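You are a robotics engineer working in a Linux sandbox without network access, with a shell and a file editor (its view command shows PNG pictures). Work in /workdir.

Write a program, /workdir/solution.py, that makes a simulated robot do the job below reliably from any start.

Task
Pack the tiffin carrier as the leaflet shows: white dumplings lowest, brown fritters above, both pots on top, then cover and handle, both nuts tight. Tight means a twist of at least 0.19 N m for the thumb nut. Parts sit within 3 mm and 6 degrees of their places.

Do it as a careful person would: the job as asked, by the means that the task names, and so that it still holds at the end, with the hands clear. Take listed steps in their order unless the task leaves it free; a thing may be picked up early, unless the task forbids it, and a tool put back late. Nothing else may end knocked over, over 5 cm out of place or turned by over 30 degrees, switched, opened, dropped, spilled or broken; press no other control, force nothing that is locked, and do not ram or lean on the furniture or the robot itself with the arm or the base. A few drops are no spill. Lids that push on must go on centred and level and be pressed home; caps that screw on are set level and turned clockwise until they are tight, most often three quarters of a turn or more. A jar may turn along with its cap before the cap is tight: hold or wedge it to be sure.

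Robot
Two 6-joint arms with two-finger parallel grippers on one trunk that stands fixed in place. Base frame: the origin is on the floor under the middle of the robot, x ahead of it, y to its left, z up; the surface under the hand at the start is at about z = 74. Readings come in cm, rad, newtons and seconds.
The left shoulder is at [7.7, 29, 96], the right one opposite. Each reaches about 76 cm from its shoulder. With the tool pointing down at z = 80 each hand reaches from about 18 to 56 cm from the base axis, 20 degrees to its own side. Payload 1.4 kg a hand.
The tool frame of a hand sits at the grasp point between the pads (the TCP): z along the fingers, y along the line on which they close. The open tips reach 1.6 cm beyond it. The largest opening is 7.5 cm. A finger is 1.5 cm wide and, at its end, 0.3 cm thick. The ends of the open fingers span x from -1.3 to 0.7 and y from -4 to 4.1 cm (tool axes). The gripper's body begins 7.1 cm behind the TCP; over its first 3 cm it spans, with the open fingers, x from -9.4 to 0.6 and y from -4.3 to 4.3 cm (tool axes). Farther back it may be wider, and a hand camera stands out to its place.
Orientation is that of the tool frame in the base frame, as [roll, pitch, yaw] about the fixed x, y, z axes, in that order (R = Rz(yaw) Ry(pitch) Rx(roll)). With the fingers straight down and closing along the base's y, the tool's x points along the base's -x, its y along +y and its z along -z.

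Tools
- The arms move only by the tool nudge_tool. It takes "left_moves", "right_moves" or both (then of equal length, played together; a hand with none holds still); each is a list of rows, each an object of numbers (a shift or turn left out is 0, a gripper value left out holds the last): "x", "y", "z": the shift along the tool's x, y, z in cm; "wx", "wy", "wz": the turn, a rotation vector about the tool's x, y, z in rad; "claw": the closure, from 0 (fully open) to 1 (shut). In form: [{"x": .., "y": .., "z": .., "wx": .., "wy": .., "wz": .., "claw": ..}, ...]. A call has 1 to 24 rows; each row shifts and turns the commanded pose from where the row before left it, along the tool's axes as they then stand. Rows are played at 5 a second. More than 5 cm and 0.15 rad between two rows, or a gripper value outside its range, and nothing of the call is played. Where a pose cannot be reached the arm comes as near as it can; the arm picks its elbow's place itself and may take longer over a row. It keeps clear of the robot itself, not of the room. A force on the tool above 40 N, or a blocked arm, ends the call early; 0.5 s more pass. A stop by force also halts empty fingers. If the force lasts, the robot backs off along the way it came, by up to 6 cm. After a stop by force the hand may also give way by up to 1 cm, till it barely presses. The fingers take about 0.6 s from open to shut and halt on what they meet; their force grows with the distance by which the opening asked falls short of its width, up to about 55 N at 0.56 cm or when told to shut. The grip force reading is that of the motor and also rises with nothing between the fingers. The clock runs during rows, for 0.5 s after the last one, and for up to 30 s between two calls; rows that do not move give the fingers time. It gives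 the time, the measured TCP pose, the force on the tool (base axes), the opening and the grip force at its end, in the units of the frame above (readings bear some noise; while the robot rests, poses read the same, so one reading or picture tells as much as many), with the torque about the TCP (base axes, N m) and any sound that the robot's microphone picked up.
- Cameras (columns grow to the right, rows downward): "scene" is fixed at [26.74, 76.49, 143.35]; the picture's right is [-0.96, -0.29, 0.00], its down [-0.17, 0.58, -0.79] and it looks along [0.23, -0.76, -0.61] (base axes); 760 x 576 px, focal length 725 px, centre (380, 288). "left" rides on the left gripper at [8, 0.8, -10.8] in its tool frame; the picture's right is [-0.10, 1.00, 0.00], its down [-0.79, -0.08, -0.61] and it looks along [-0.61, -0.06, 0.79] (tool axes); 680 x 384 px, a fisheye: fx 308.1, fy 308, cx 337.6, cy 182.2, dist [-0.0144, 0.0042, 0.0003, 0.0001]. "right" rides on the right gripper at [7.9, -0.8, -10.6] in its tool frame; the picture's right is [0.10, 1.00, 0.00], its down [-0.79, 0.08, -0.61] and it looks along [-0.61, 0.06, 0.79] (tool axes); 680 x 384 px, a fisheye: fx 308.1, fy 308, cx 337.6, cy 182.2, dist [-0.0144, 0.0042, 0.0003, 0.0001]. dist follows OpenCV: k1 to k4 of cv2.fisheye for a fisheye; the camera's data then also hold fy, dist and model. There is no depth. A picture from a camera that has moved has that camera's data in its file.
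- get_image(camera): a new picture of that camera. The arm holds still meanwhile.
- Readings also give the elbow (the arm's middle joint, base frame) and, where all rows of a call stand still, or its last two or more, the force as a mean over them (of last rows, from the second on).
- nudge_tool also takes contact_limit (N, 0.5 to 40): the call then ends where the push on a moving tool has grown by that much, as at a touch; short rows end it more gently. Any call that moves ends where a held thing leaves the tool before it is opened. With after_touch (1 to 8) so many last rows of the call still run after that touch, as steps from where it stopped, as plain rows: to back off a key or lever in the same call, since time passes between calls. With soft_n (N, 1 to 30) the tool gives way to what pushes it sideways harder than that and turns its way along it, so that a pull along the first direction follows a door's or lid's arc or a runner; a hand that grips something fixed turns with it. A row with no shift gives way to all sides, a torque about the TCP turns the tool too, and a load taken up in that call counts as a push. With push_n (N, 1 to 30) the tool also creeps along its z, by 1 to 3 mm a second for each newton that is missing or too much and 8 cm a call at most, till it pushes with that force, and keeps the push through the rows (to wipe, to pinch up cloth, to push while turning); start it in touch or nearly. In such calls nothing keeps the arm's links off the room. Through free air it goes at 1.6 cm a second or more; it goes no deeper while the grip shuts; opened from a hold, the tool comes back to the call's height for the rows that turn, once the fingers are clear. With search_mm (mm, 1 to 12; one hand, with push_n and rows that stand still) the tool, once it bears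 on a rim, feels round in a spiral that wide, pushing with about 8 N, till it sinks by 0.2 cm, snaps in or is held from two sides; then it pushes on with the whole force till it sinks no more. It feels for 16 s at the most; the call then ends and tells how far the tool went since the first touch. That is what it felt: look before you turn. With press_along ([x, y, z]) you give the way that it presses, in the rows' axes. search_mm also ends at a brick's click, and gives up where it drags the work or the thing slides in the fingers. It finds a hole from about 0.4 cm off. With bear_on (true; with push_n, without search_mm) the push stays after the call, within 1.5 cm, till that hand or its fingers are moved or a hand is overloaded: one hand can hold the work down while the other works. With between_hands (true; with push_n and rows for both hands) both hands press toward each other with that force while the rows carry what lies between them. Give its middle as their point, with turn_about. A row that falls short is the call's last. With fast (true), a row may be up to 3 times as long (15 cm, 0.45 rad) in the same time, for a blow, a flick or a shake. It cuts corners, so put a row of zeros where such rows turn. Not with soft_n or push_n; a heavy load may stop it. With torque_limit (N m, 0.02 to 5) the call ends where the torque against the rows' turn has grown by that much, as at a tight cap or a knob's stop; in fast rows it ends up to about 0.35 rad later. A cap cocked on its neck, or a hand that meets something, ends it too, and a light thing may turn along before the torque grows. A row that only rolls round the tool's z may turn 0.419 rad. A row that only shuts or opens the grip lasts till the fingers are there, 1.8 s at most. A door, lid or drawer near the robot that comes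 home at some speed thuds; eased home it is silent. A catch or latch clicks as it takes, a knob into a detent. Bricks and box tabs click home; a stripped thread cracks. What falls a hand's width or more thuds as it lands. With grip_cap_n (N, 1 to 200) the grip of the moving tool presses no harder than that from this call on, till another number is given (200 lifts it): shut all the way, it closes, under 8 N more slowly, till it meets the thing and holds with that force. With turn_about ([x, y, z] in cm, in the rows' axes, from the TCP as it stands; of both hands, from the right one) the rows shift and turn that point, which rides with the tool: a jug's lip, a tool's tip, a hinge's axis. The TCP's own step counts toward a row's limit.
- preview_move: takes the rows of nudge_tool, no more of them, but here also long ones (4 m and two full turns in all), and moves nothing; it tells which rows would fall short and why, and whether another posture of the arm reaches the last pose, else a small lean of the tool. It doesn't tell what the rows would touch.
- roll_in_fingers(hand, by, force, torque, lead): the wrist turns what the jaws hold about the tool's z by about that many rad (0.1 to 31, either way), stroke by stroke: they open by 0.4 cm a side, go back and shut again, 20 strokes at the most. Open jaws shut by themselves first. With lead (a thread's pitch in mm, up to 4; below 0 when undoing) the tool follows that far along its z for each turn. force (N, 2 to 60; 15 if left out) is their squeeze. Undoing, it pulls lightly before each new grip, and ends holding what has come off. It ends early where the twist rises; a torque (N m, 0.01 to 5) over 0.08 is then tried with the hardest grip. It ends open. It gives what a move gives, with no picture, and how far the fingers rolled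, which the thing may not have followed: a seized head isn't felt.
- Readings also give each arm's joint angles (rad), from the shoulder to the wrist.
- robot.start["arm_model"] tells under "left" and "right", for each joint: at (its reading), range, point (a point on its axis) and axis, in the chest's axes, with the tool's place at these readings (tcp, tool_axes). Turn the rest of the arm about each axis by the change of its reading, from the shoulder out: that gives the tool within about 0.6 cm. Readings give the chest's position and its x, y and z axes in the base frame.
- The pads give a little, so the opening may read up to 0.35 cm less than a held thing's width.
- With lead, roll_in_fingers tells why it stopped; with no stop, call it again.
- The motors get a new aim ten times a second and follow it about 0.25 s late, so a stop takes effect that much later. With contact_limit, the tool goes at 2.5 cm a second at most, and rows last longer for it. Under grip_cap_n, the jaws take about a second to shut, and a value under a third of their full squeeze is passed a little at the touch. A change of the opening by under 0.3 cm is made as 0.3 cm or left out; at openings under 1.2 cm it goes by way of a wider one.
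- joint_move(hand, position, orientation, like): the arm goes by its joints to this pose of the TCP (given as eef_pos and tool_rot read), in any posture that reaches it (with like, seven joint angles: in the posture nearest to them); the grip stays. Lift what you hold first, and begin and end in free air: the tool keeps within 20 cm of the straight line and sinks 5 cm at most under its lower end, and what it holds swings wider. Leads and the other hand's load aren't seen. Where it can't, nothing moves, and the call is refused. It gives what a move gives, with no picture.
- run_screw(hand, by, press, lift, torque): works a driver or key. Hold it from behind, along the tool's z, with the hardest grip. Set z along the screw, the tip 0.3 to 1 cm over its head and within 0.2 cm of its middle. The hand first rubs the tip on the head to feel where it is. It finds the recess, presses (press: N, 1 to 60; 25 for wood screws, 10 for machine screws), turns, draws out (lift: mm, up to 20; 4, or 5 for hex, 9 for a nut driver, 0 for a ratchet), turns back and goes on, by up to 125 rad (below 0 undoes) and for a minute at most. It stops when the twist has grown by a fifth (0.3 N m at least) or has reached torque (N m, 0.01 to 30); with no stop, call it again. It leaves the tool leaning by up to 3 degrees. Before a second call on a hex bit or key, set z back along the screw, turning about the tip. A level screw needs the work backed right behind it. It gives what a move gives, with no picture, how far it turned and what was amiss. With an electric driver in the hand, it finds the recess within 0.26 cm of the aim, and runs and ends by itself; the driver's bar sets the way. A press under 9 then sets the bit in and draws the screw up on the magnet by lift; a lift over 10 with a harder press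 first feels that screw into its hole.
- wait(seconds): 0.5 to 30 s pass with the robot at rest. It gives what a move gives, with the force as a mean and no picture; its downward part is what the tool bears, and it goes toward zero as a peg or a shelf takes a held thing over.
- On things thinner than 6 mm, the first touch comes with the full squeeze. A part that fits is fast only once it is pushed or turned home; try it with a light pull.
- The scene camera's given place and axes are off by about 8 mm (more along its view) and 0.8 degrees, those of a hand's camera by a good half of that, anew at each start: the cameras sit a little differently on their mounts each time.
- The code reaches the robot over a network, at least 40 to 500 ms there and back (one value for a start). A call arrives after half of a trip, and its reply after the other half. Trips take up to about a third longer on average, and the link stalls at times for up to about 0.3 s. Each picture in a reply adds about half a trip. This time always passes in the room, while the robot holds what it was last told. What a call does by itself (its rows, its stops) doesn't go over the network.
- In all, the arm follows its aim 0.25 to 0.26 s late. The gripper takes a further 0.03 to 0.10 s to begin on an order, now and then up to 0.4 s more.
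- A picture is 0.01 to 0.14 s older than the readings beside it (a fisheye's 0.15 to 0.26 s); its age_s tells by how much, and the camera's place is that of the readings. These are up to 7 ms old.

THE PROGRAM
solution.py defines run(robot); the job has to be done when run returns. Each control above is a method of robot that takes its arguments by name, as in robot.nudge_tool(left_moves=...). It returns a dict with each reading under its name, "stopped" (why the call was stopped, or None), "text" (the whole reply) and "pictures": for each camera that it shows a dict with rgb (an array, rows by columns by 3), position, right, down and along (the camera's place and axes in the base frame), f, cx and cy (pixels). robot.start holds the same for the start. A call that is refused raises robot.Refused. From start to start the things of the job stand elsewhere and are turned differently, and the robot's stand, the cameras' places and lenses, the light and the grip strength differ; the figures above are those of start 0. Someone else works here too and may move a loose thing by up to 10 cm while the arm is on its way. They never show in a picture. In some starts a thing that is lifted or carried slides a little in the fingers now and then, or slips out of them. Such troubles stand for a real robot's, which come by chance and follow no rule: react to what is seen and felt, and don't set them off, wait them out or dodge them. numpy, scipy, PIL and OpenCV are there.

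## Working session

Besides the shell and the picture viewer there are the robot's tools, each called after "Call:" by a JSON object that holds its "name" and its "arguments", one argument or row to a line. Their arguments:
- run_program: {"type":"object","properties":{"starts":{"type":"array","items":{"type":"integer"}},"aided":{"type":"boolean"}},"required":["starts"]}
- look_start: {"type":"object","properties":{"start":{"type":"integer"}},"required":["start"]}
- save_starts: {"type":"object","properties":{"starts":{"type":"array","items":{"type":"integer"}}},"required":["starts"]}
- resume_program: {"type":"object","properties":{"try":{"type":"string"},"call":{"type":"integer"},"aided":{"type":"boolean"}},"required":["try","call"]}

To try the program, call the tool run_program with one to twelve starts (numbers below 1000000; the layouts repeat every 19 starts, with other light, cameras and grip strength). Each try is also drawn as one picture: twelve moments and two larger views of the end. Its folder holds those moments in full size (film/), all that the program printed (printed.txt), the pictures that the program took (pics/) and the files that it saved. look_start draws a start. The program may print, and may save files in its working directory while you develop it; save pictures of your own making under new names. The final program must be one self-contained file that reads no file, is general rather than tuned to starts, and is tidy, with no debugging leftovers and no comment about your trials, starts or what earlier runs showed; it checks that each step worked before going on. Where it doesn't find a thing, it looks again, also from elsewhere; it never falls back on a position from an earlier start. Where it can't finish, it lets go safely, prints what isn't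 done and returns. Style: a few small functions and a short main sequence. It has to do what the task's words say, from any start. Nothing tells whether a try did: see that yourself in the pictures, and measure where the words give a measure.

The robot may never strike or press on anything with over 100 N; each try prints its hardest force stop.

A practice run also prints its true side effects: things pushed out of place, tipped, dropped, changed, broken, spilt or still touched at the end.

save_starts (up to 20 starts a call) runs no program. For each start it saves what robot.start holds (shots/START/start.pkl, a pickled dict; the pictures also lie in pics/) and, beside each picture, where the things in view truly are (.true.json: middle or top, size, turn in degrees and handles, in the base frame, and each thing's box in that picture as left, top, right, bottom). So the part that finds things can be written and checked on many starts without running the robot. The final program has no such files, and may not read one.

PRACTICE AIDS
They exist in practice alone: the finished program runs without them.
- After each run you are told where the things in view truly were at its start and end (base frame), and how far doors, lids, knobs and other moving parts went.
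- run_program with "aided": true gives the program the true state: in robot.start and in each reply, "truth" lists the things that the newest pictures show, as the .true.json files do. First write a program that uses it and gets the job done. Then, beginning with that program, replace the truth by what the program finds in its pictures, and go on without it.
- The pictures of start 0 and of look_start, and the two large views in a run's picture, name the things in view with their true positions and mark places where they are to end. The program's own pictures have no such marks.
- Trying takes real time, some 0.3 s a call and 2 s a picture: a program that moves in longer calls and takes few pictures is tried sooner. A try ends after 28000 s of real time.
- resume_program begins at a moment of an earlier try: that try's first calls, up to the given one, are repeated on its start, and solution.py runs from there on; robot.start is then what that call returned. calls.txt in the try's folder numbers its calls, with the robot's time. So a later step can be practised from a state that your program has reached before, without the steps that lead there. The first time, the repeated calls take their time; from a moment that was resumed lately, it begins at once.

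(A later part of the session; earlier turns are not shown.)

```bash
cd /workdir; cat src/f_find.py
```

```text
# ---------------------------------------------------------------- finding the things

def from_above(views, z, feature, glare=1.0):
    """A feature of the pictures, mapped onto a level. Near and steep views count most."""
    points = np.dstack([GRID, np.full(GRID.shape[:2], z, np.float32)])
    total, weights = 0, 1e-4
    for view in [view for view in views if view.T[2, 2] < -0.4]:
        pixel, sight = view.pixel(points).astype(np.float32), (view.T[:3, 3] - points).astype(np.float32)
        rgb, shown = cv2.remap(view.rgb, pixel, None, cv2.INTER_LINEAR), cv2.remap(view.mask, pixel, None, cv2.INTER_NEAREST)
        weight = shown * (30 * sight[..., 2] / (sight ** 2).sum(-1)) ** 4 * np.where(rgb[..., 1] > 245, glare, 1)
        total, weights = total + weight[..., None] * feature(np.log(rgb / view.chain.white + 0.03)), weights + weight
    return np.float32(total / weights[..., None])


def grain(logs):
    """How clear an edge is at each place, as a vector at twice the angle of its normal."""
    dx, dy = (cv2.Sobel(logs, -1, *order) for order in ((0, 1), (1, 0)))
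    xx, yy, xy = (cv2.GaussianBlur(p.sum(-1), (0, 0), 0.8) for p in (dx * dx, dy * dy, dx * dy))
    return np.dstack([xx - yy, 2 * xy]) / (xx + yy + 0.3)[..., None]


def by_edges(views, kind, level):
    """How well a thing's level edges match at each place, and at which yaw."""
    z = 0.45 if kind is HANDLE else kind.height
    o = kind.outline(np.array([0, 1, 99.0]))
    o = o[(abs(o[:, 2] - z) < 0.3) & (abs(o[:, 5]) < 0.1) & (norm(o[:, :2]) > 3)]
    field, scores = from_above(views, level + z, grain), []
    yaws = np.arange(0, 180, 6 if kind is HANDLE else 30)
    for yaw in yaws:
        cells = tuple((o[:, :3] @ yawed(yaw)[:2].T / CELL + 40.5).astype(int).T)
        angle, kernel = 2 * np.radians(bearing(o[:, 3:6].T) + yaw + 90), np.zeros((81, 81, 2), np.float32)
        np.add.at(kernel, cells, np.c_[np.cos(angle), np.sin(angle)] / len(o))
        scores.append(sum(cv2.filter2D(field[..., k], -1, cv2.GaussianBlur(kernel[..., k], (0, 0), 1)) for k in (0, 1)))
    return np.max(scores, 0), yaws[np.argmax(scores, 0)]


def coloured(views, z, low, high, glare=0.03):
    """How much of each place has a colour within bounds of log(red/green) and log(green/blue)."""
    def likeness(logs):
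        colour = -np.diff(logs)
        return np.clip(0.5 + np.minimum(colour - low, high - colour).min(-1, keepdims=True) / 0.06, 0, 1)
    return from_above(views, z, likeness, glare)[..., 0]


def by_colour(views, kind, level):
    """How much each place looks like a spot of a thing's colour and size."""
    z, low, high = kind.spot
    away = norm(np.dstack(np.mgrid[-16:17, -16:17])) * CELL / kind.radius
    spot, rim = away < 0.9, (away > 1.2) & (away < 1.6)
    likeness = coloured(views, level + z, low, high, 1 if kind is DUMPLING else 0.03)
    score = cv2.filter2D(likeness, -1, spot / spot.sum() - rim / rim.sum())
    return score, 0 * score


def floor_map(views):
    """The height of the table, its two boards and the tray at each place."""
    floor, table = np.full(GRID.shape[:2], TABLE), coloured(views, TRAY, (-0.3, -0.02), (-0.1, 0.2))
    offsets, yaws = np.dstack(np.mgrid[-90:91, -90:91]) * CELL, np.arange(-18, 19, 1.5)

    def inside(points, yaw, half):
        return np.clip((half - abs(points @ yawed(yaw)[:2, :2])).min(-1) / CELL + 0.5, 0, 1)

    for count, top, half, colour in ((2, BOARD, (15, 14.3), [(0.1, -0.03), (0.34, 0.2)]),
                                     (1, TRAY, (6.5, 13), [(-0.5, 0.25), (-0.12, 0.9)])):
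        field = coloured(views, top, *colour) - table
        score = np.array([cv2.filter2D(field, -1, inside(offsets, yaw, half)) for yaw in yaws])
        for _ in range(count):
            k, *cell = best(-score)
            points = GRID - GRID[tuple(cell)]
            floor[inside(points, yaws[k], half) > 0.5] = BOARD
            floor[inside(points, yaws[k], np.array(half) - 0.7) > 0.5] = top
            score[:, norm(points) < 35] = -np.inf
    return floor


def nearest(views, point, count=5):
    """The views that show a point best."""
    def worth(view):
        sight = view.T[:3, 3] - point
        around = view.pixel(point + ring(1.5, 0, n=8)[:, :3])
        return sample(view.mask, around[None]).mean() * np.sqrt(max(unit(sight)[2], 0)) / norm(sight)
    views = sorted(views, key=worth, reverse=True)[:count]
    return [view for view in views if worth(view) >= 0.55 * worth(views[0])]


def size_up(kind, guess, views):
    """The pose of a thing that lies near a guess in any attitude, and the share of its outline that fits."""
    middle = pose(kind.height / 2 * UP)
    centre = (guess @ middle)[:3, 3]
    views = nearest(views, centre)
    spread = [0.7, 0.7, 0.7] + [0.1 if kind.soft else 3 if kind.lugged else 12] * 2 + [5 if kind.lugged else 0.1]
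    T, share = search(kind.outline, guess, views, spread, tries=5)
    for lean in kind.leans:
        for heading in range(0, 360, 45 if lean < 180 else 120) if share < 0.8 or kind is NUT else ():
            start = pose(centre, rot(np.radians(lean) * toward(heading)) @ guess[:3, :3]) @ inv(middle)
            T, share = max((T, share), search(kind.outline, start, views, spread, tries=2), key=lambda f: f[1])
    return by_lugs(kind.outline, T, views, 90) if kind.radius == 7 and share > 0.3 else (T, share)


def wells_outline(kind, eye):
    return past(np.concatenate([ring(RINGS[kind], 1, well[:2], 20) for well in WELLS[kind]]),
                eye, 6.9, 0, 4.55, True)


def sightings(views, kind, count, level=BOARD):
    """Things that the views show at the likeliest places for a kind, each with its merit."""
    score, yaw = (by_colour if kind.spot else by_edges)(views, kind, level)
    for _ in range(count):
        cell = best(-score)
        if score[cell] < 0.2:
            break
        T, share = size_up(kind, pose([*GRID[cell], level], yawed(yaw[cell])), views)
        print('   seen',kind.name,GRID[cell],round(score[cell],2),T[:3,3],round(tilt(T)),round(share,2))  #D
        if share > (0.5 if kind in WELLS else 0.58):
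            kinds = [kind] if kind not in WELLS else WELLS
            sort = max(kinds, key=lambda k: k not in WELLS or support(lambda eye: wells_outline(k, eye), T,
                                                                       nearest(views, T[:3, 3])))
            yield share + score[cell] * (1 if kind.spot else 0.5), Thing(sort, T)
        score[norm(GRID - GRID[cell]) < 1.4 * kind.radius] = 0


def take_stock(scene, views):
    """Finds all things that are not yet packed."""
    scene.things = [t for t in scene.things if t.holder or t is scene.carrier]
    seen = []
    for kinds in (FOUR, TWO), (COVER,), (HANDLE,), (DUMPLING,), (FRITTER,), (POT,), (NUT,):
        wanted = sum(scene.missing(kind) for kind in kinds)
        if wanted:
            seen += sightings(views, kinds[0], wanted + 2)
    for _, new in sorted(seen, key=lambda found: -found[0]):
        rivals = [t for t in scene.things if t.kind.lugged == new.kind.lugged]
        if scene.missing(new.kind) and all(norm(t.middle - new.middle) > 1.4 * min(t.kind.radius, new.kind.radius)
                                           for t in rivals):
            scene.things.append(new)


def vacant(tier, well, views):
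    """Whether the far side of a well's floor shows, which a thing in it would hide."""
    def arc(eye):
        away = bearing(well - eye)
        return ring(RINGS[tier.kind] - 0.25, well[2], well[:2], 20, (away - 45, away + 45))
    return support(arc, fit(arc, tier.T, views, [0.08, 0.08, 0.05, 0.01, 0.01, 0.01], (3, 2))[0], views) > 0.5


def contents(tier, kind, views):
    """The things of a kind that lie in a tier, the clearest first."""
    def outline(eye):
        o = kind.outline(eye)
        return o[in_sight(o[:, :3] + place, eye + place, 7, 0, 4.7, True)]

    spread, found, kept = [0.5, 0.5, 0.1] + [5 if kind is POT else 0.1] * 2 + [0.1], [], []
    empty = [well for well in WELLS[tier.kind] if vacant(tier, well, views)]
    for spot in np.dstack(np.mgrid[-4.8:5:1.2, -4.8:5:1.2]).reshape(-1, 2):
        place = np.r_[spot, WELLS[tier.kind][0, 2]]
        for reaches in (10, 6, 3), (5, 3, 2, 2):
            T = fit(outline, tier.T @ pose(place), views, spread, reaches)[0]
            place[:2] = apply(inv(tier.T), T[:3, 3])[:2]
        if norm(place[:2]) < 7.1 - kind.radius and all(norm(place - well) > 1.9 for well in empty):
            found.append((support(outline, T, views), Thing(kind, T)))
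    for merit, thing in sorted(found, key=lambda f: -f[0]):
        if merit > 0.4 and all(norm(thing.middle - other.middle) > 1.8 * kind.radius for other in kept):
            print('   inside',apply(inv(tier.T),thing.T[:3,3]),round(tilt(inv(tier.T)@thing.T),1),round(merit,2),len(empty),'empty')  #D
            kept.append(thing)
    return kept


def find_carrier(scene, views):
    """Finds the carrier again by the topmost part on it."""
    carrier, top = scene.carrier, scene.stack()[-1]
    seen = [thing.T for _, thing in sightings(views, top.kind, 4, top.T[2, 3])]
    T = min((T for T in seen if abs(T[2, 3] - top.T[2, 3]) < 0.8), key=lambda T: norm(T[:3, 3] - top.T[:3, 3]), default=None)
    if T is not None and norm(T[:3, 3] - top.T[:3, 3]) < 12.5:
        turn = wrap(bearing(T[:3, 0]) - bearing(carrier.T[:3, 0]), 180)
        carrier.put(pose([*T[:2, 3], TABLE], yawed(turn) @ carrier.T[:3, :3]))
```

```bash
cd /workdir; cat src/g_act.py
```

```text
# ---------------------------------------------------------------- getting about

def travel(scene, arm, T):
    """Takes the hand, and what it holds, to T by a way that keeps clear."""
    load, other = scene.held(arm), scene.other(arm)
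    if not scene.held(other) and (other.T[1, 3] - T[1, 3]) * np.sign(other.chain.base[1]) < 18 \
            and norm(other.T[:3, 3] - parking(other)[:3, 3]) > 5:
        park(scene, other)
    obstacles = np.r_[scene.obstacles(load), apply(other.T, HAND)]
    tree = cKDTree(obstacles)
    corners = np.array([[0, 0, 0], [0, 0, -18], [9, 0, -10], [0, 10, 3], [0, -10, 3], [-10, 0, 3]])

    def room(hand):
        near = obstacles[tree.query_ball_point(apply(hand, [0, 0, -8]), 20)]
        cloud = apply(hand @ load.local, load.kind.cloud[::2]) if load else hand[None, :3, 3]
        return min(hand_room(arm, hand, near, arm.width), clearance(scene, hand, arm.width),
                   tree.query(cloud, distance_upper_bound=6)[0].min(), cloud[:, 2].min() - TABLE)

    def apart(A, B):
        return norm(apply(A, corners) - apply(B, corners)).max()

    def spare(angles, worst):
        """The least room beyond what is needed; near the ends less is needed."""
        least = 9
        for a, b in zip([arm.q] + angles, angles):
            for q in np.linspace(a, b, 3 + int(apart(arm.chain.hand(a), arm.chain.hand(b)) / 1.2))[1:]:
                hand = arm.chain.hand(q + arm.chain.sag(q))
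                least = min(least, room(hand) - min([4] + [r - 0.4 + 0.25 * apart(hand, end) for end, r in ends]))
                if least < worst:
                    return least
        return least

    def lifted(hand, rise, back):
        return moved(hand, rise * UP - back * toward(arm.heading(hand[:3, 3])))

    ends, goal, way = [(end, room(end)) for end in (arm.T, T)], arm.motors(T), (-99, [])
    for rise, back in ((0, 0), (4, 0), (4, 5), (8, 0), (8, 6), (13, 4), (13, 12), (4, 14), (18, 8), (18, 16), (24, 14)):
        first, last = lifted(arm.T, rise, back), lifted(T, rise, back)
        for stops in ([first], [last], [first, last], [first, lifted(T, rise / 3, back / 3)],
                      [lifted(arm.T, rise / 3, back / 3), last]) if rise else ([],):
            angles = [arm.chain.motors(stop) for stop in stops] + [goal] if way[0] < 0 else [None]
            if all(q is not None for q in angles):
                way = max(way, (spare(angles, way[0]), stops), key=lambda w: w[0])
    if way[0] < 0: print('   travel spare',round(way[0],1),len(way[1]),arm.side,arm.T[:3,3],T[:3,3])  #D
    for stop in way[1] + [T]:
        arm.go(stop, 3 if load or way[0] < 0 else 4.5)
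    arm.anchor()


def parking(arm):
    return arm.at([24, 1.45 * arm.chain.base[1], 100], 15)


def park(scene, arm):
    travel(scene, arm, parking(arm))


def lower(arm, T, within=0.1):
    """Comes down onto T from straight above."""
    arm.line(moved(T, 1.2 * UP))
    arm.settle(moved(T, 1.2 * UP), 0.15, 2, 0.4)
    arm.line(moved(T, 0.45 * UP), lag=arm.lag)
    arm.settle(moved(T, 0.35 * UP), within, 4, 0.2)
    arm.line(T, lag=arm.lag)
    arm.settle(T, 0.2, 2, 0.1)


def round_about(p, degrees):
    return pose(p, yawed(degrees)) @ pose(-p)


def wiggle(arm, T, about, radius, lag):
    """Circles round T in a widening and closing spiral, and turns a little about a point."""
    arm.line(*[moved(round_about(about, 5 * radius * np.sin(4 * np.pi * s)) @ T, radius * np.sin(np.pi * s) * toward(1000 * s))
               for s in np.linspace(0, 1, 23)[1:]], lag=lag)


# ---------------------------------------------------------------- looking

# Where a hand stands to look about: x, y toward its own side, z, lean, turn toward its own side, roll.
OVERVIEW = [(27, 8, 100, 0, 0, 0), (27, 32, 100, 0, 0, 0), (42, 32, 100, 12, 0, 0), (50, 44, 101, 22, 0, 0),
            (54, 26, 101, 28, 0, 0), (42, 8, 100, 15, 0, 0)]
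LEAFLET_VIEWS = [(50, 10, 98, 30, -10, 0), (52, 0, 98, 45, 0, 0), (55, 5, 98, 60, 25, 0), (50, 5, 98, 40, -30, 0),
                 (50, 10, 99, 30, 0, 90), (55, 0, 99, 55, 0, 60), (55, 0, 99, 55, 0, -60), (50, 10, 99, 30, 0, -90)]


def tour(scene, stations):
    """Pictures from both hands at some stations."""
    views, aside = [], scene.aside
    for arm, side in ((scene.right, -1), (scene.left, 1)):
        park(scene, scene.other(arm))
        arm.open(7.5)
        for k, (x, y, z, lean, turn, roll) in enumerate(stations):
            T = arm.at([x, side * y - 5 + aside, z], lean, side * turn + 2 * aside, roll)
            if arm.chain.motors(moved(T, -2 * toward(arm.heading(T[:3, 3])))) is not None:
                arm.go(T) if k else travel(scene, arm, T)
                views.append(arm.look())
    return views


def survey(scene):
    """Calibrates both hands' cameras on the leaflet, and finds everything."""
    for arm in scene.arms:
        arm.chain.errors, arm.chain.level = np.zeros(15), np.eye(4)
    scene.things, views = [], tour(scene, OVERVIEW + LEAFLET_VIEWS)
    marks = Landmarks()
    marks.learn(views)
    marks.adjust(views, [50, 30, 20, 10, 5, 3, 2, 1, 1, 0.7, 0.7, 0.7])
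    for arm in scene.arms:
        arm.chain.white = marks.paper(arm.chain)
    merit, carrier = max(sightings(views, CARRIER, 5, TABLE), key=lambda found: found[0], default=(0, None))
    if merit < 0.85:
        raise Trouble("the carrier was not found")
    level = pose([*carrier.T[:2, 3], TABLE], yawed(wrap(bearing(carrier.T[:3, 0]) + 90, 180) - 90))
    T = carrier.T @ pose(R=yawed(180 * (level[:3, 0] @ carrier.T[:3, 0] < 0)))
    for arm in scene.arms:
        arm.chain.level = level @ inv(T)
    for view in views:
        view.update()
    carrier.put(level)
    points = apply(scene.left.chain.level, marks.points)
    scene.leaflet = points[cKDTree(points).query(points, 5)[0][:, -1] < 2][::3]
    scene.carrier, scene.things, scene.floor = carrier, [carrier], floor_map(views)
    take_stock(scene, views)


def gaze(scene, part, unlike=None):
    """A close picture of a thing from the handiest place, or from one unlike another view's."""
    point, obstacles, options = part.middle, scene.obstacles(part), []
    far = obstacles[norm(obstacles - point) > 6] - point
    for arm in scene.arms:
        for heading in arm.heading(point) + np.arange(-60, 61, 15):
            for rise, lean, away in ((65, 3, 19), (55, 13, 19), (45, 23, 19), (35, 33, 19), (45, 32, 22), (35, 42, 25)):
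                sight, R = aim(heading, 90 - rise)[:, 2], aim(heading, lean)
                hand = pose(point - (away + part.kind.radius) * sight - R @ arm.chain.camera[:3, 3], R)
                cost = strain(arm, hand) + abs(lean - 13) / 40 + away / 10 + norm(arm.T[:3, 3] - hand[:3, 3]) / 100
                cost += 3 * ((far @ sight < 0) & (norm(np.cross(far, sight)) < 2.5)).any()
                cost += 2 * (unlike is not None and sight @ unit(point - unlike.T[:3, 3]) > 0.85)
                options.append((cost if hand_room(arm, hand, obstacles, 7.5) > 2.5 else np.inf, arm, hand))
    cost, arm, hand = min(options, key=lambda option: option[0])
    if np.isinf(cost):
        raise Trouble(f"the {part.kind.name} cannot be looked at")
    travel(scene, arm, hand)
    arm.open(7.5)
    return arm.look()


def examine(scene, part):
    """Finds from close by how a loose thing lies."""
    first = gaze(scene, part)
    guess = pose(part.middle - part.kind.height / 2 * UP, yawed(bearing(part.T[:3, 0])))
    T, share = size_up(part.kind, guess, [first, gaze(scene, part, first)])
    print('   examine',part.kind.name,T[:3,3],round(tilt(T)),round(bearing(T[:3,2])),round(share,2))  #D
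    if share < 0.5:
        raise Trouble(f"the {part.kind.name} is not where it was")
    part.put(T)


TIER_SPREAD = [0.3, 0.3, 0.2, 0.7, 0.7, 0.5]


def refit(thing, views, spread, least=0.45):
    T, share = search(thing.kind.outline, thing.T, views, spread)
    print('   refit',thing.kind.name,T[:3,3],'by',twist(inv(thing.T)@T)*[1,1,1,57,57,57],round(share,2))  #D
    if share < least:
        raise Trouble(f"the {thing.kind.name} is not where it was expected")
    thing.put(T, thing.holder)


def bare_rods(scene, eye, others):
    """Those stretches of the rods' edges that neither the stack nor some other parts hide."""
    o = rods_outline(eye)
    for part in scene.stack()[1:] + others:
        kind = part.kind
        lug = 1.3, kind.under - 0.1, kind.under + 0.5
        for x, cylinder in (0, (kind.radius + 0.15, 0, kind.height)), (ROD, lug), (-ROD, lug):
            frame = inv(part.T @ pose([x, 0, 0])) @ scene.carrier.T
            o = o[in_sight(apply(frame, o[:, :3]), apply(frame, eye), *cylinder)]
    return o


def sight_rods(scene, view, spreads, *others):
    """Measures where the rods are, with ever wider spreads; tells whether they were seen."""
    carrier = scene.carrier
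    for spread in spreads:
        T, share = search(lambda eye: bare_rods(scene, eye, list(others)), carrier.T, [view],
                          [spread, spread, 0.01, 0.05, 0.05, 4 * spread], 0.85, 6 + int(20 * spread))
        print('   rods by',twist(inv(carrier.T)@T)*[1,1,1,57,57,57],round(share,2),len(trace(lambda eye: bare_rods(scene, eye, list(others)),T,view,2)[0]))  #D
        if share > 0.55:
            carrier.put(T)
            return True
    return False


def study_rods(scene, *others):
    """Measures the rods from in front of the carrier, and returns the picture."""
    arm, foot = scene.right, scene.carrier.T[:3, 3]
    ahead = toward(wrap(bearing(scene.carrier.T[:3, 1]), 180))
    travel(scene, arm, pose(foot + 19.5 * UP - 6 * ahead, aim(bearing(ahead), 36)))
    view = arm.look()
    if not sight_rods(scene, view, (0.4, 1.5), *others):
        raise Trouble("the carrier is not where it was expected")
    return view


# ---------------------------------------------------------------- taking and leaving

def gripped(arm, kind):
    return max(kind.width - (1.2 if kind.soft else 0.7), 0.08) < arm.width < kind.width + 0.45


def check_hold(arm, part):
    """Finds how a part sits in the hand, and returns the picture. A ball only has to be there."""
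    kind, view = part.kind, arm.look()
    if not gripped(arm, kind):
        raise Trouble(f"the {kind.name} is not in the hand")
    if kind.soft:
        return view
    spread = [0.3, 0.3, 0.3, 4, 4, 5] if kind.lugged else [0.15, 0.15, 0.15, 3, 3, 0.1]
    T, share = search(kind.outline, part.T, [view], spread, tries=6)
    for pivot, slide in product((10, -10, 20, -20, 30, -30, 40, -40), (0, 0.5)):
        if share < 0.65:
            slid = arm.T @ step(np.array([0, 0, slide, 0, np.radians(pivot), 0])) @ part.local
            other = search(kind.outline, slid, [view], spread, tries=2)
            T, share = other if other[1] > share + 0.1 else (T, share)
    if kind.radius == 7:
        T, share = by_lugs(kind.outline, T, [view], 16)
    print('   hold',kind.name,arm.width,T[:3,3],round(tilt(T),1),'by',twist(inv(part.T)@T)*[1,1,1,57,57,57],round(share,2))  #D
    if share < 0.35:
        raise Trouble(f"the {kind.name} sits oddly in the hand")
    part.put(T, arm)
    return view


def above_ground(scene, hand, opening):
    return moved(hand, max(0.2 - clearance(scene, hand, opening), 0) * UP)


def confirm(scene, part, view):
    """Fits a thing that is about to be taken to a picture; tells whether it was near where it was expected."""
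    before = part.middle
    if isinstance(part.holder, Thing):
        refit(part.holder, [view], TIER_SPREAD, 0.35)
    elif part.holder:
        refit(part, [view], [0.5, 0.5, 0.5, 4, 4, 3], 0.4)
    else:
        try:
            refit(part, [view], [0.3, 0.3, 0.15] + [0.1 if part.kind.soft else 1.5] * 3, 0.5)
        except Trouble:
            examine(scene, part)
            return False
    return bool(part.holder) or norm(part.middle - before) < 1.2


def pick(scene, arm, part, grip):
    """Takes a thing from where it lies or from the other hand; tells whether it lay as expected."""
    kind, giver, opening = part.kind, part.holder, gape(part)
    travel(scene, arm, hover(part.T @ grip))
    arm.open(opening)
    if not confirm(scene, part, arm.look()):
        return False
    lower(arm, above_ground(scene, part.T @ grip, opening))
    arm.shut(kind.force)
    if not gripped(arm, kind):
        raise Trouble(f"the fingers missed the {kind.name}")
    T = part.T
    part.put(moved(T, -arm.T[:3, 1] * (arm.T[:3, 1] @ (T @ grip - arm.T)[:3, 3])), arm)
    arm.bear(kind.mass, part.local[:3, 3])
    if isinstance(giver, Arm):
        giver.bear(0)
        giver.open(2.4)
        giver.line(moved(giver.T @ pose([0, 0, -3]), 3.5 * UP))
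    else:
        arm.line(moved(arm.T, max(4, depth_on_rods(scene, part) + 1.5) * UP))
    check_hold(arm, part)
    return True


def depth_on_rods(scene, part):
    """How far a part's lugs are below the rods' tips, if it is between the rods."""
    x, y, z = apply(inv(scene.carrier.T), part.T[:3, 3])
    return TIPS - z - part.kind.under if part.kind.lugged and np.hypot(x, y) < 3 else 0


def let_go(part, holder=None):
    arm = part.holder
    part.put(part.T, holder)
    arm.bear(0)
    arm.open(max(part.kind.width + 0.8, 1.4))
    arm.line(moved(arm.T, 4.5 * UP))


def holding(scene, part, T, rises=(0, 4)):
    """The cheapest way to hold a part at T in its present grip: the cost, and the turn about its axis."""
    turns = TURNS[::36 if part.kind.lugged else 1]
    cost = hand_costs(scene, part.holder, part, T, turns @ inv(part.local), part.kind.width + 0.6, rises)
    return cost.min(), turns[cost.argmin()]


def set_down(scene, part, places):
    """Leaves a held part at the best of some places."""
    arm = part.holder
    cost, turn, T = min(((*holding(scene, part, T), T) for T in places), key=lambda o: o[0], default=(np.inf, 0, 0))
    if np.isinf(cost):
        raise Trouble(f"there is no place to leave the {part.kind.name}")
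    travel(scene, arm, moved(T @ turn @ inv(part.local), 3.5 * UP))
    check_hold(arm, part)
    lower(arm, above_ground(scene, moved(T @ turn @ inv(part.local), 0.05 * UP), part.kind.width + 0.8), 0.25)
    let_go(part)


def put_away(scene, part):
    """Leaves a held part upright if its grip allows that, else just as it hangs in the hand."""
    try:
        set_down(scene, part, sum(resting(scene, part), []))
    except Trouble:
        arm, foot = part.holder, np.r_[part.middle[:2], part.cloud[:, 2].min()]
        hands = np.array([pose(spot) @ turn @ moved(arm.T, -foot) for spot in free_spots(scene, part) for turn in TURNS[::3]])
        hands = np.array([above_ground(scene, hand, arm.width + 0.8) for hand in hands]).reshape(-1, 4, 4)
        cost = strain(arm, hands) + 9 * (hand_room(arm, hands, scene.obstacles(part)) < 0.5)
        if np.isinf(cost.min(initial=np.inf)):
            raise
        travel(scene, arm, moved(hands[cost.argmin()], 3.5 * UP))
        lower(arm, hands[cost.argmin()], 0.25)
        let_go(part)


def resting(scene, part):
    """Poses in which a part may be left: upright, and a nut also on its side or upside down."""
    spots, others = [pose(spot) for spot in free_spots(scene, part)], cKDTree(scene.obstacles(part))
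    upright = [spot @ turn for spot in spots for turn in TURNS[:36 if part.kind.lugged else 1:6]]
    yield [T for T in upright if others.query(apply(T, part.kind.cloud))[0].min() > 1]
    if part.kind is NUT:
        on_side = pose(1.29 * UP, rot([0, np.pi / 2, 0])) @ pose(-1.03 * UP)
        yield [spot @ turn @ on_side for spot in spots[:3] for turn in TURNS[::6]]
        yield [spot @ pose(1.6 * UP, rot([0, np.pi, 0])) for spot in spots[:5]]


def shift(scene, part, gets, puts, limit):
    """Leaves a thing where it can be taken better, if that costs less than a limit. A nut may need several such moves."""
    kind = part.kind
    for places in resting(scene, part):
        options = []
        for T in places:
            there = {arm: reach_costs(scene, arm, T @ kind.grips, gape(part)) for arm in scene.arms}
            later = min((there[arm] + puts[arm]).min() for arm in scene.arms)
            options += [(alike(kind, there[arm]) + later, arm, T) for arm in scene.arms]
        for cost, arm, T in sorted(options, key=lambda option: (gets[option[1]] + option[0]).min())[:12]:
            cost = cost + gets[arm]
            if cost.min() < limit:
                cost += alike(kind, hand_costs(scene, arm, part, T, kind.grips, gape(part)))
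            if cost.min() < limit:
                print('   shift',arm.side,round(cost.min(),1),best(cost),T[:3,3],round(tilt(T)),round(bearing(T[:3,2])))  #D
                if pick(scene, arm, part, kind.grips[best(cost)]):
                    set_down(scene, part, [T])
                return True
        puts = {arm: reduce(np.minimum, [o[0] for o in options if o[1] is arm], np.inf) for arm in scene.arms}
    return False


def nearest_loose(scene, kind):
    if not scene.on(None, kind):
        raise Trouble(f"a {kind.name} was not found")
    return min(scene.on(None, kind), key=lambda t: norm(t.middle - scene.right.chain.base) - 99 * depth_on_rods(scene, t))


def bring(scene, part, place_costs):
    """Gets a thing into a hand, in a grip that suits its place."""
    kind = part.kind
    puts = {arm: alike(kind, place_costs(arm, part)) for arm in scene.arms}
    for _ in range(7):
        if kind is NUT:
            examine(scene, part)
        gets = {arm: hand_costs(scene, arm, part, part.T, kind.grips, gape(part)) for arm in scene.arms}
        arm = min(scene.arms, key=lambda arm: (gets[arm] + puts[arm]).min())
        cost = gets[arm] + puts[arm]
        meet = meeting(scene, kind, gets[scene.left], puts[scene.right]) if kind in WELLS else [np.inf]
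        print('  bring',kind.name,part.T[:3,3],arm.side,round(cost.min(),1),np.array(best(cost)),*[np.round([gets[a].min(),puts[a].min()],1) for a in scene.arms],'meet',round(meet[0],1))  #D
        if meet[0] < cost.min():
            if pick(scene, scene.left, part, meet[1]):
                travel(scene, scene.left, meet[3] @ inv(part.local))
                check_hold(scene.left, part)
                pick(scene, scene.right, part, meet[2])
                park(scene, scene.left)
                return part
        elif cost.min() > 4 and shift(scene, part, gets, puts, cost.min() - 1.5):
            continue
        elif np.isinf(cost.min()):
            raise Trouble(f"the {kind.name} is out of reach")
        elif pick(scene, arm, part, kind.grips[best(cost)]):
            return part
    raise Trouble(f"the {kind.name} could not be taken")
```

```bash
cd /workdir; cat src/h_pack.py src/i_nuts.py
```

```text
# ---------------------------------------------------------------- tiers, cover and handle

ENDS = np.array([(ROD, 0, 0), (-ROD, 0, 0)])


def thread(scene, part, seat):
    """Slides a held part's lugs down the rods, till it sits at a height over the carrier's foot."""
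    arm, carrier = part.holder, scene.carrier
    top = TIPS - part.kind.under

    def hand(height):
        options = [carrier.T @ pose(height * UP) @ turn @ inv(part.local) for turn in TURNS[::36]]
        return min(options, key=lambda T: abs(wrap(bearing(T[:3, 2]) - arm.heading(T[:3, 3]))))

    def height():
        print('   holes',(apply(inv(carrier.T) @ part.T, [[ROD, 0, 0], [-ROD, 0, 0]]) - [0,0,top]).round(2).tolist(),'lag',np.degrees(arm.lag).round(1))  #D
        return apply(inv(carrier.T) @ part.T, ENDS)[:, 2].max()

    def coax(below, lag=0):
        for radius in (0.15, 0.3, 0.45):
            if height() <= below:
                return True
            wiggle(arm, hand(max(height() - 0.4, seat)), carrier.T[:3, 3], radius, lag + arm.push(1))
        return height() <= below

    travel(scene, arm, lookout(scene, part, hand(TIPS + 1.5)))
    if not sight_rods(scene, check_hold(arm, part), (0.2, 0.6), part):
        raise Trouble("the carrier is not where it was expected")
    if np.isinf(holding(scene, part, carrier.T @ pose(seat * UP), (0, top + 1 - seat))[0]):
        raise Trouble(f"the {part.kind.name} has turned in the fingers")
    travel(scene, arm, hand(TIPS + 1.5))
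    for attempt in range(4):
        arm.line(hand(top + 1.2))
        arm.settle(hand(top + 0.8), 0.15, 3, 0.3)
        sight_rods(scene, check_hold(arm, part), [0.25 if attempt else 0.1], part)
        arm.line(hand(top + 0.4), lag=arm.lag)
        arm.settle(hand(top + 0.2), 0.06, 6, 0.1)
        lag = arm.lag
        height()  #D
        arm.line(hand(top - 0.4), lag=lag + arm.push(0.3), pace=0.2)
        if coax(top - 0.8, lag):
            break
        arm.line(hand(top + 2))
    else:
        raise Trouble(f"the {part.kind.name} does not go onto the rods")
    for goal in np.linspace(top - 1, seat, int((top - seat) / 3) + 2)[1:]:
        arm.line(hand(goal), lag=arm.push(1), pace=0.8)
        coax(goal + 0.6)
    let_go(part)


def lookout(scene, part, hand):
    """A pose beside a hand's place from which its camera sees both rods past the part that it holds."""
    arm, carrier = part.holder, scene.carrier

    def worth(T):
        camera = inv(carrier.T) @ T @ arm.chain.camera
        o = bare_rods(scene, camera[:3, 3], [Thing(part.kind, T @ part.local)])[:, :3]
        o = o[in_picture(apply(inv(camera), o))]
        return min((o[:, 0] > 0).sum(), (o[:, 0] < 0).sum(), 30) + 0.1 * len(o) - 6 * strain(arm, T)

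    ahead = arm.heading(carrier.T[:3, 3])
    return max((moved(hand, away * toward(ahead + a)) for away in (6, 10, 14) for a in range(90, 271, 30)), key=worth)


def in_picture(p):
    """Whether points, given in a hand camera's axes, lie well inside its picture."""
    angles = np.arccos(unit(p)[..., 2:]) * unit(p[..., :2])
    return (norm(angles) < 0.98) & (abs(angles[..., 1]) < 0.56)


def seated(scene, kind, seat):
    """Looks for a part of a kind between the rods. If it sits on them at a height, it is noted as packed."""
    view = study_rods(scene, Thing(kind, scene.carrier.T @ pose(seat * UP)))
    place = scene.carrier.T @ pose(seat * UP)
    rises = np.arange(0, TIPS - kind.under + 0.7 - seat, 0.8)
    fits = [search(kind.outline, moved(place, rise * UP), [view], [0.2, 0.2, 0.3, 2, 2, 0.5], tries=3) for rise in rises]
    T, share = max(fits, key=lambda f: f[1] * (f[0][2, 3] > place[2, 3] - 0.3))
    if kind.radius == 7:
        T, share = by_lugs(kind.outline, T, [view], 30)
    print('   seated?',kind.name,twist(inv(place)@T)*[1,1,1,57,57,57],round(share,2))  #D
    if share < 0.6 or T[2, 3] < place[2, 3] - 0.3:
        return False
    part = Thing(kind, T)
    if not scene.missing(kind):
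        scene.things.remove(min(scene.on(None, kind)[::-1], key=lambda t: norm(t.middle - part.middle) > 8))
    scene.things.append(part)
    if norm(apply(T, ENDS) - apply(place, ENDS)).max() < 0.45 and tilt(T) < 3:
        part.put(place, scene.carrier)
    return bool(part.holder)


def stack(scene, kind, seat):
    """Puts a tier, the cover or the handle onto the rods."""
    def place_costs(arm, part):
        """Only grips count in which the camera sees a lug from above, and the rod under it."""
        way = TIPS - kind.under + 1 - seat
        cost = hand_costs(scene, arm, part, scene.carrier.T @ pose(seat * UP), kind.grips, kind.width + 1.2,
                          (0, way / 2, way))
        cameras = np.linalg.inv(kind.grips @ arm.chain.camera)
        lugs_shown = [np.all([in_picture((cameras @ [x, 0, kind.under + z, 1])[..., :3]) for z in (0.5, -2.5)], 0)
                      for x in (ROD, -ROD)]
        return np.where(np.any(lugs_shown, 0) & (kind.grips[..., 2, 2] < -0.7), cost, np.inf)

    if not seated(scene, kind, seat):
        thread(scene, bring(scene, nearest_loose(scene, kind), place_costs), seat)
        if not seated(scene, kind, seat):
            raise Trouble(f"the {kind.name} does not sit right")


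# ---------------------------------------------------------------- dumplings, fritters and pots

DROPS = (0.05, 0.4, 0.8)        # how high over its well a thing may be let go, where the fingers lack room


def nest(scene, part, well):
    """Sets a held ball or pot into a well of the topmost tier."""
    arm, kind, tier = part.holder, part.kind, scene.stack()[-1]
    cost, turn, drop = min(((*holding(scene, part, tier.T @ pose(well + drop * UP), (0, 3, 6)), drop) for drop in DROPS),
                           key=lambda option: option[0] + 3 * option[2])
    print('   nest',round(cost,1),drop)  #D
    if np.isinf(cost):
        raise Trouble(f"the {kind.name} cannot be set into its well in this grip")

    def hand(height):
        return pose(apply(tier.T, well + height * UP), scene.carrier.T[:3, :3]) @ turn @ inv(part.local)

    travel(scene, arm, hand(6))
    refit(tier, [check_hold(arm, part)], TIER_SPREAD, 0.35)
    lower(arm, hand(drop), 0.07)
    print('   lowered',apply(inv(tier.T),part.T[:3,3])-well,np.degrees(arm.lag).round(1))  #D
    if kind is POT and part.T[2, 3] - apply(tier.T, well)[2] > drop + 0.25:
        wiggle(arm, hand(drop), part.middle, 0.25, arm.push(0.5))
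    let_go(part, tier)


def look_in(scene, tier, kind):
    """Finds how the things lie in a tier: all of a kind that are not known to lie elsewhere."""
    tier.put(scene.carrier.T @ pose(tier.local[2, 3] * UP), scene.carrier)
    outside = [t for t in scene.on(None, kind) if norm((t.middle - tier.middle)[:2]) > tier.kind.radius]
    views, found = [], []
    while len(found) < kind.count - len(outside) and len(views) < 2:
        views.append(gaze(scene, tier, *views))
        seen = Thing(tier.kind, tier.T)
        refit(seen, views[-1:], TIER_SPREAD)
        views[-1].T = tier.T @ inv(seen.T) @ views[-1].T
        found = contents(tier, kind, views)[:kind.count - len(outside)]
    for thing in found:
        thing.put(thing.T, tier)
    scene.things = [t for t in scene.things if t.kind is not kind] + outside + found


def misfit(part, well):
    """How far a thing in a tier is from sitting in a well, as a share of what is allowed."""
    return max(norm((part.local[:3, 3] - well)[:2]) / 0.3, tilt(part.local) / 6)


def fill(scene, kind):
    """Fills the wells of the topmost tier, the far ones first, and sets right what is off their middles."""
    def place_costs(arm, part):
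        cost = np.min([3 * drop + hand_costs(scene, arm, part, tier.T @ pose(well + drop * UP), kind.grips,
                                             kind.width + 0.6, (0, 3, 6)) for drop in DROPS], 0)
        return cost + 4 * (kind.grips[..., 2, 2] > -0.6)     # better steep enough for the camera to see the tier

    tier, corrections = scene.stack()[-1], Counter()
    wells = sorted(WELLS[tier.kind], key=lambda well: -norm(apply(tier.T, well) - scene.right.chain.base))
    for _ in range(4 * len(wells)):
        look_in(scene, tier, kind)
        inside, done = scene.on(tier, kind), {}
        for part, k in product(inside, range(len(wells))):
            if misfit(part, wells[k]) < 0.7 + 0.15 * corrections[k]:
                done[k] = part
        print('  fill',[round(min(misfit(t,w) for w in wells),2) for t in inside],len(done))  #D
        todo = [k for k in range(len(wells)) if k not in done]
        if not todo:
            return
        strays = [(part, k) for part in inside if part not in done.values() for k in todo]
        if strays:
            part, k = min(strays, key=lambda stray: norm(stray[0].local[:3, 3] - wells[stray[1]]))
            corrections[k] = min(corrections[k] + 1, 2)
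        else:
            part, k = nearest_loose(scene, kind), todo[0]
        well = wells[k]
        nest(scene, bring(scene, part, place_costs), well)
    raise Trouble(f"a {kind.name} does not stay in its well")


# ---------------------------------------------------------------- the nuts

TWIST = 0.3     # N m asked of the wrist for a tight nut, with a margin for the joints' friction
JAWS = 3.7      # the opening between two strokes


def sweep(scene, arm, hand, nut, limit=1.0):
    """The widest range of headings through which hand(heading) can be turned round a nut."""
    points = scene.obstacles(nut)
    high = points[points[:, 2] > scene.carrier.T[2, 3] + LUG + 0.3]
    radial, runs = arm.heading(hand(0)[:3, 3]), [[]]
    for heading in radial + np.arange(-64, 65, 4):
        T = hand(heading)
        if strain(arm, T) < limit and min(hand_room(arm, T, points) - 0.5, hand_room(arm, T, high, JAWS)) > 0.8:
            runs[-1].append(heading)
        else:
            runs.append([])
    run = max(runs, key=len) or [radial]
    return run[0], run[-1]


def start_nut(scene, nut, x):
    """Slides a held nut onto the tip of the rod at x."""
    arm, carrier = nut.holder, scene.carrier

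    def hand(height):
        grip = inv(nut.local)
        return pose(apply(carrier.T, [x, 0, TIPS + height]), yawed(heading - bearing(grip[:3, 2]))) @ grip

    def height():
        print('   nut at',(apply(inv(carrier.T), nut.T[:3, 3])-[x,0,TIPS]).round(2),'lag',np.degrees(arm.lag).round(1))  #D
        return nut.T[2, 3] - carrier.T[2, 3] - TIPS

    tip = carrier.T @ pose([x, 0, TIPS])
    heading = bearing((tip @ holding(scene, nut, tip, (0, 2))[1] @ inv(nut.local))[:3, 2])
    travel(scene, arm, moved(hand(2), -2 * toward(heading)))
    for attempt in range(4):
        arm.line(hand(1.2))
        arm.settle(hand(0.9), 0.2, 2, 0.3)
        if not sight_rods(scene, check_hold(arm, nut), (0.15, 0.4)):
            raise Trouble("the carrier is not where it was expected")
        arm.line(hand(0.4), lag=arm.lag)
        arm.settle(hand(0.25), 0.06, 6, 0.1)
        height()  #D
        arm.line(hand(-0.3), lag=arm.lag + arm.push(1), pace=0.2)
        for radius in (0.12, 0.25):
            if height() > -0.45:
                wiggle(arm, hand(-0.5), nut.T[:3, 3], radius, arm.push(1))
        if height() < -0.4:
            check_hold(arm, nut)
            if norm(nut.T[:2, 3] - apply(carrier.T, [x, 0, 0])[:2]) < 0.45 and height() < -0.3 and tilt(nut.T) < 12:
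                let_go(nut)
                return nut.put(carrier.T @ pose([x, 0, TIPS - 0.6]), carrier)
    raise Trouble("the nut does not go onto its rod")


def place_nut(scene, x):
    """Puts a nut on the rod at x."""
    def place_costs(arm, part):
        cost = hand_costs(scene, arm, part, scene.carrier.T @ pose([x, 0, TIPS - 0.6]), NUT.grips, JAWS, (0, 2))
        lean = np.degrees(np.arctan2(-NUT.grips[..., 2, 0], -NUT.grips[..., 2, 2]))
        return np.where(abs(lean - 48) < 22, cost + abs(lean - 50) / 40, np.inf)    # so that the camera sees the rod

    if not nut_at(scene, x):
        start_nut(scene, bring(scene, nearest_loose(scene, NUT), place_costs), x)


def nut_at(scene, x):
    return next((nut for nut in scene.on(scene.carrier, NUT) if nut.local[0, 3] * x > 0), None)


def twist_once(arm, axis, degrees):
    """Turns the gripped nut clockwise and lets go of it; tells whether it took the full twist."""
    grip, tight = arm.T, False
    axis[:2] -= grip[:2, 1] * (grip[:3, 1] @ (axis + UP - grip[:3, 3]))
    try:
        arm.line(*[round_about(axis, -a) @ grip for a in np.linspace(0, degrees, 9)[1:]], lag=arm.push(0.5), torque_limit=TWIST)
    except Trouble as stop:
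        if "torque" not in str(stop):
            raise
        tight = True
    planes = np.array([grip[:3, 1], arm.T[:3, 1]])
    turned = wrap(bearing(grip[:3, 2]) - bearing(arm.T[:3, 2]))
    r=arm.reply; print('   stroke',arm.robot.n,axis,round(turned,1),tight,'F',r[arm.side+'_wrist_force'],'M',r[arm.side+'_ft_torque'],'g',r[arm.side+'_finger_force'],arm.width,np.degrees(arm.lag).round(1))  #D
    if turned > 30:     # the axis lies in the fingers' middle plane, both before and after
        axis[:2] += 0.7 * np.linalg.solve(planes[:, :2], (planes * ([grip[:3, 3], arm.T[:3, 3]] - axis - UP)).sum(1))
    arm.open(JAWS)
    return turned, tight


def turn_nut(scene, nut, turns):
    """Turns a nut clockwise, stroke by stroke, till it is tight. Returns the degrees turned, at most so many turns."""
    carrier = scene.carrier
    axis = np.r_[nut.T[:2, 3], carrier.T[2, 3] + LUG]

    def hand(heading, lean):
        return pose(axis, yawed(heading)) @ pose([0.2, 0, 0]) @ round_grip(0.7, lean)

    options = [(arm, lean, *sweep(scene, arm, lambda heading: hand(heading, lean), nut, 0.7))
               for arm in scene.arms for lean in range(40, 73, 8)]
    arm, lean, low, high = max(options, key=lambda option: option[3] - option[2])
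    print('   strokes',arm.side,lean,low,high)  #D
    if high - low < 20:
        raise Trouble("the nut is out of reach")
    travel(scene, arm, moved(hand(high, lean), 3 * UP))
    arm.open(JAWS)
    T, share = search(nut_outline, nut.T, [arm.look()], [0.3, 0.3, 0.3, 0.5, 0.5, 0.1])
    print('   nut seen',T[:3,3]-axis,round(share,2))  #D
    if share > 0.45:
        axis[:2] = T[:2, 3]
    lower(arm, hand(high, lean))
    total, stops = 0, 0
    while total < 360 * turns and stops < 2:
        if total:
            arm.line(*[hand(heading, lean) for heading in np.linspace(bearing(arm.T[:3, 2]), high, 9)[1:]])
            arm.settle(hand(high, lean), 0.25, 2, 0.1)
        arm.shut(40)
        if not gripped(arm, NUT):
            scene.things.remove(nut)
            raise Trouble("the nut is not on its rod")
        turned, tight = twist_once(arm, axis, high - low)
        total, stops = total + max(turned, 1), (stops + 1 if turned < 25 else 1) * tight
    arm.line(moved(arm.T, 3.5 * UP))
    carrier.put(moved(carrier.T, np.r_[axis[:2] - nut.T[:2, 3], 0] / 2))
    return total, stops


def fasten(scene):
    """Puts both nuts on, runs them down, and tightens them in turn till neither turns any more."""
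    for x in (ROD, -ROD):
        place_nut(scene, x)
    firm = 0
    for visit in range(10):
        study_rods(scene)
        nut = nut_at(scene, ROD * (-1) ** (visit + 1))
        gap = nut.local[2, 3] - LUG
        total, tight = turn_nut(scene, nut, 5.4 if gap > 0.3 and visit == 0 else 9)
        nut.put(scene.carrier.T @ pose([nut.local[0, 3], 0, LUG + (not tight) * 0.2]), scene.carrier)
        firm = firm + 1 if tight and total < 50 else int(bool(tight))
        print('  visit',visit,round(total),tight,firm)  #D
        if firm >= 3:
            return
    raise Trouble("the nuts do not get tight")
```

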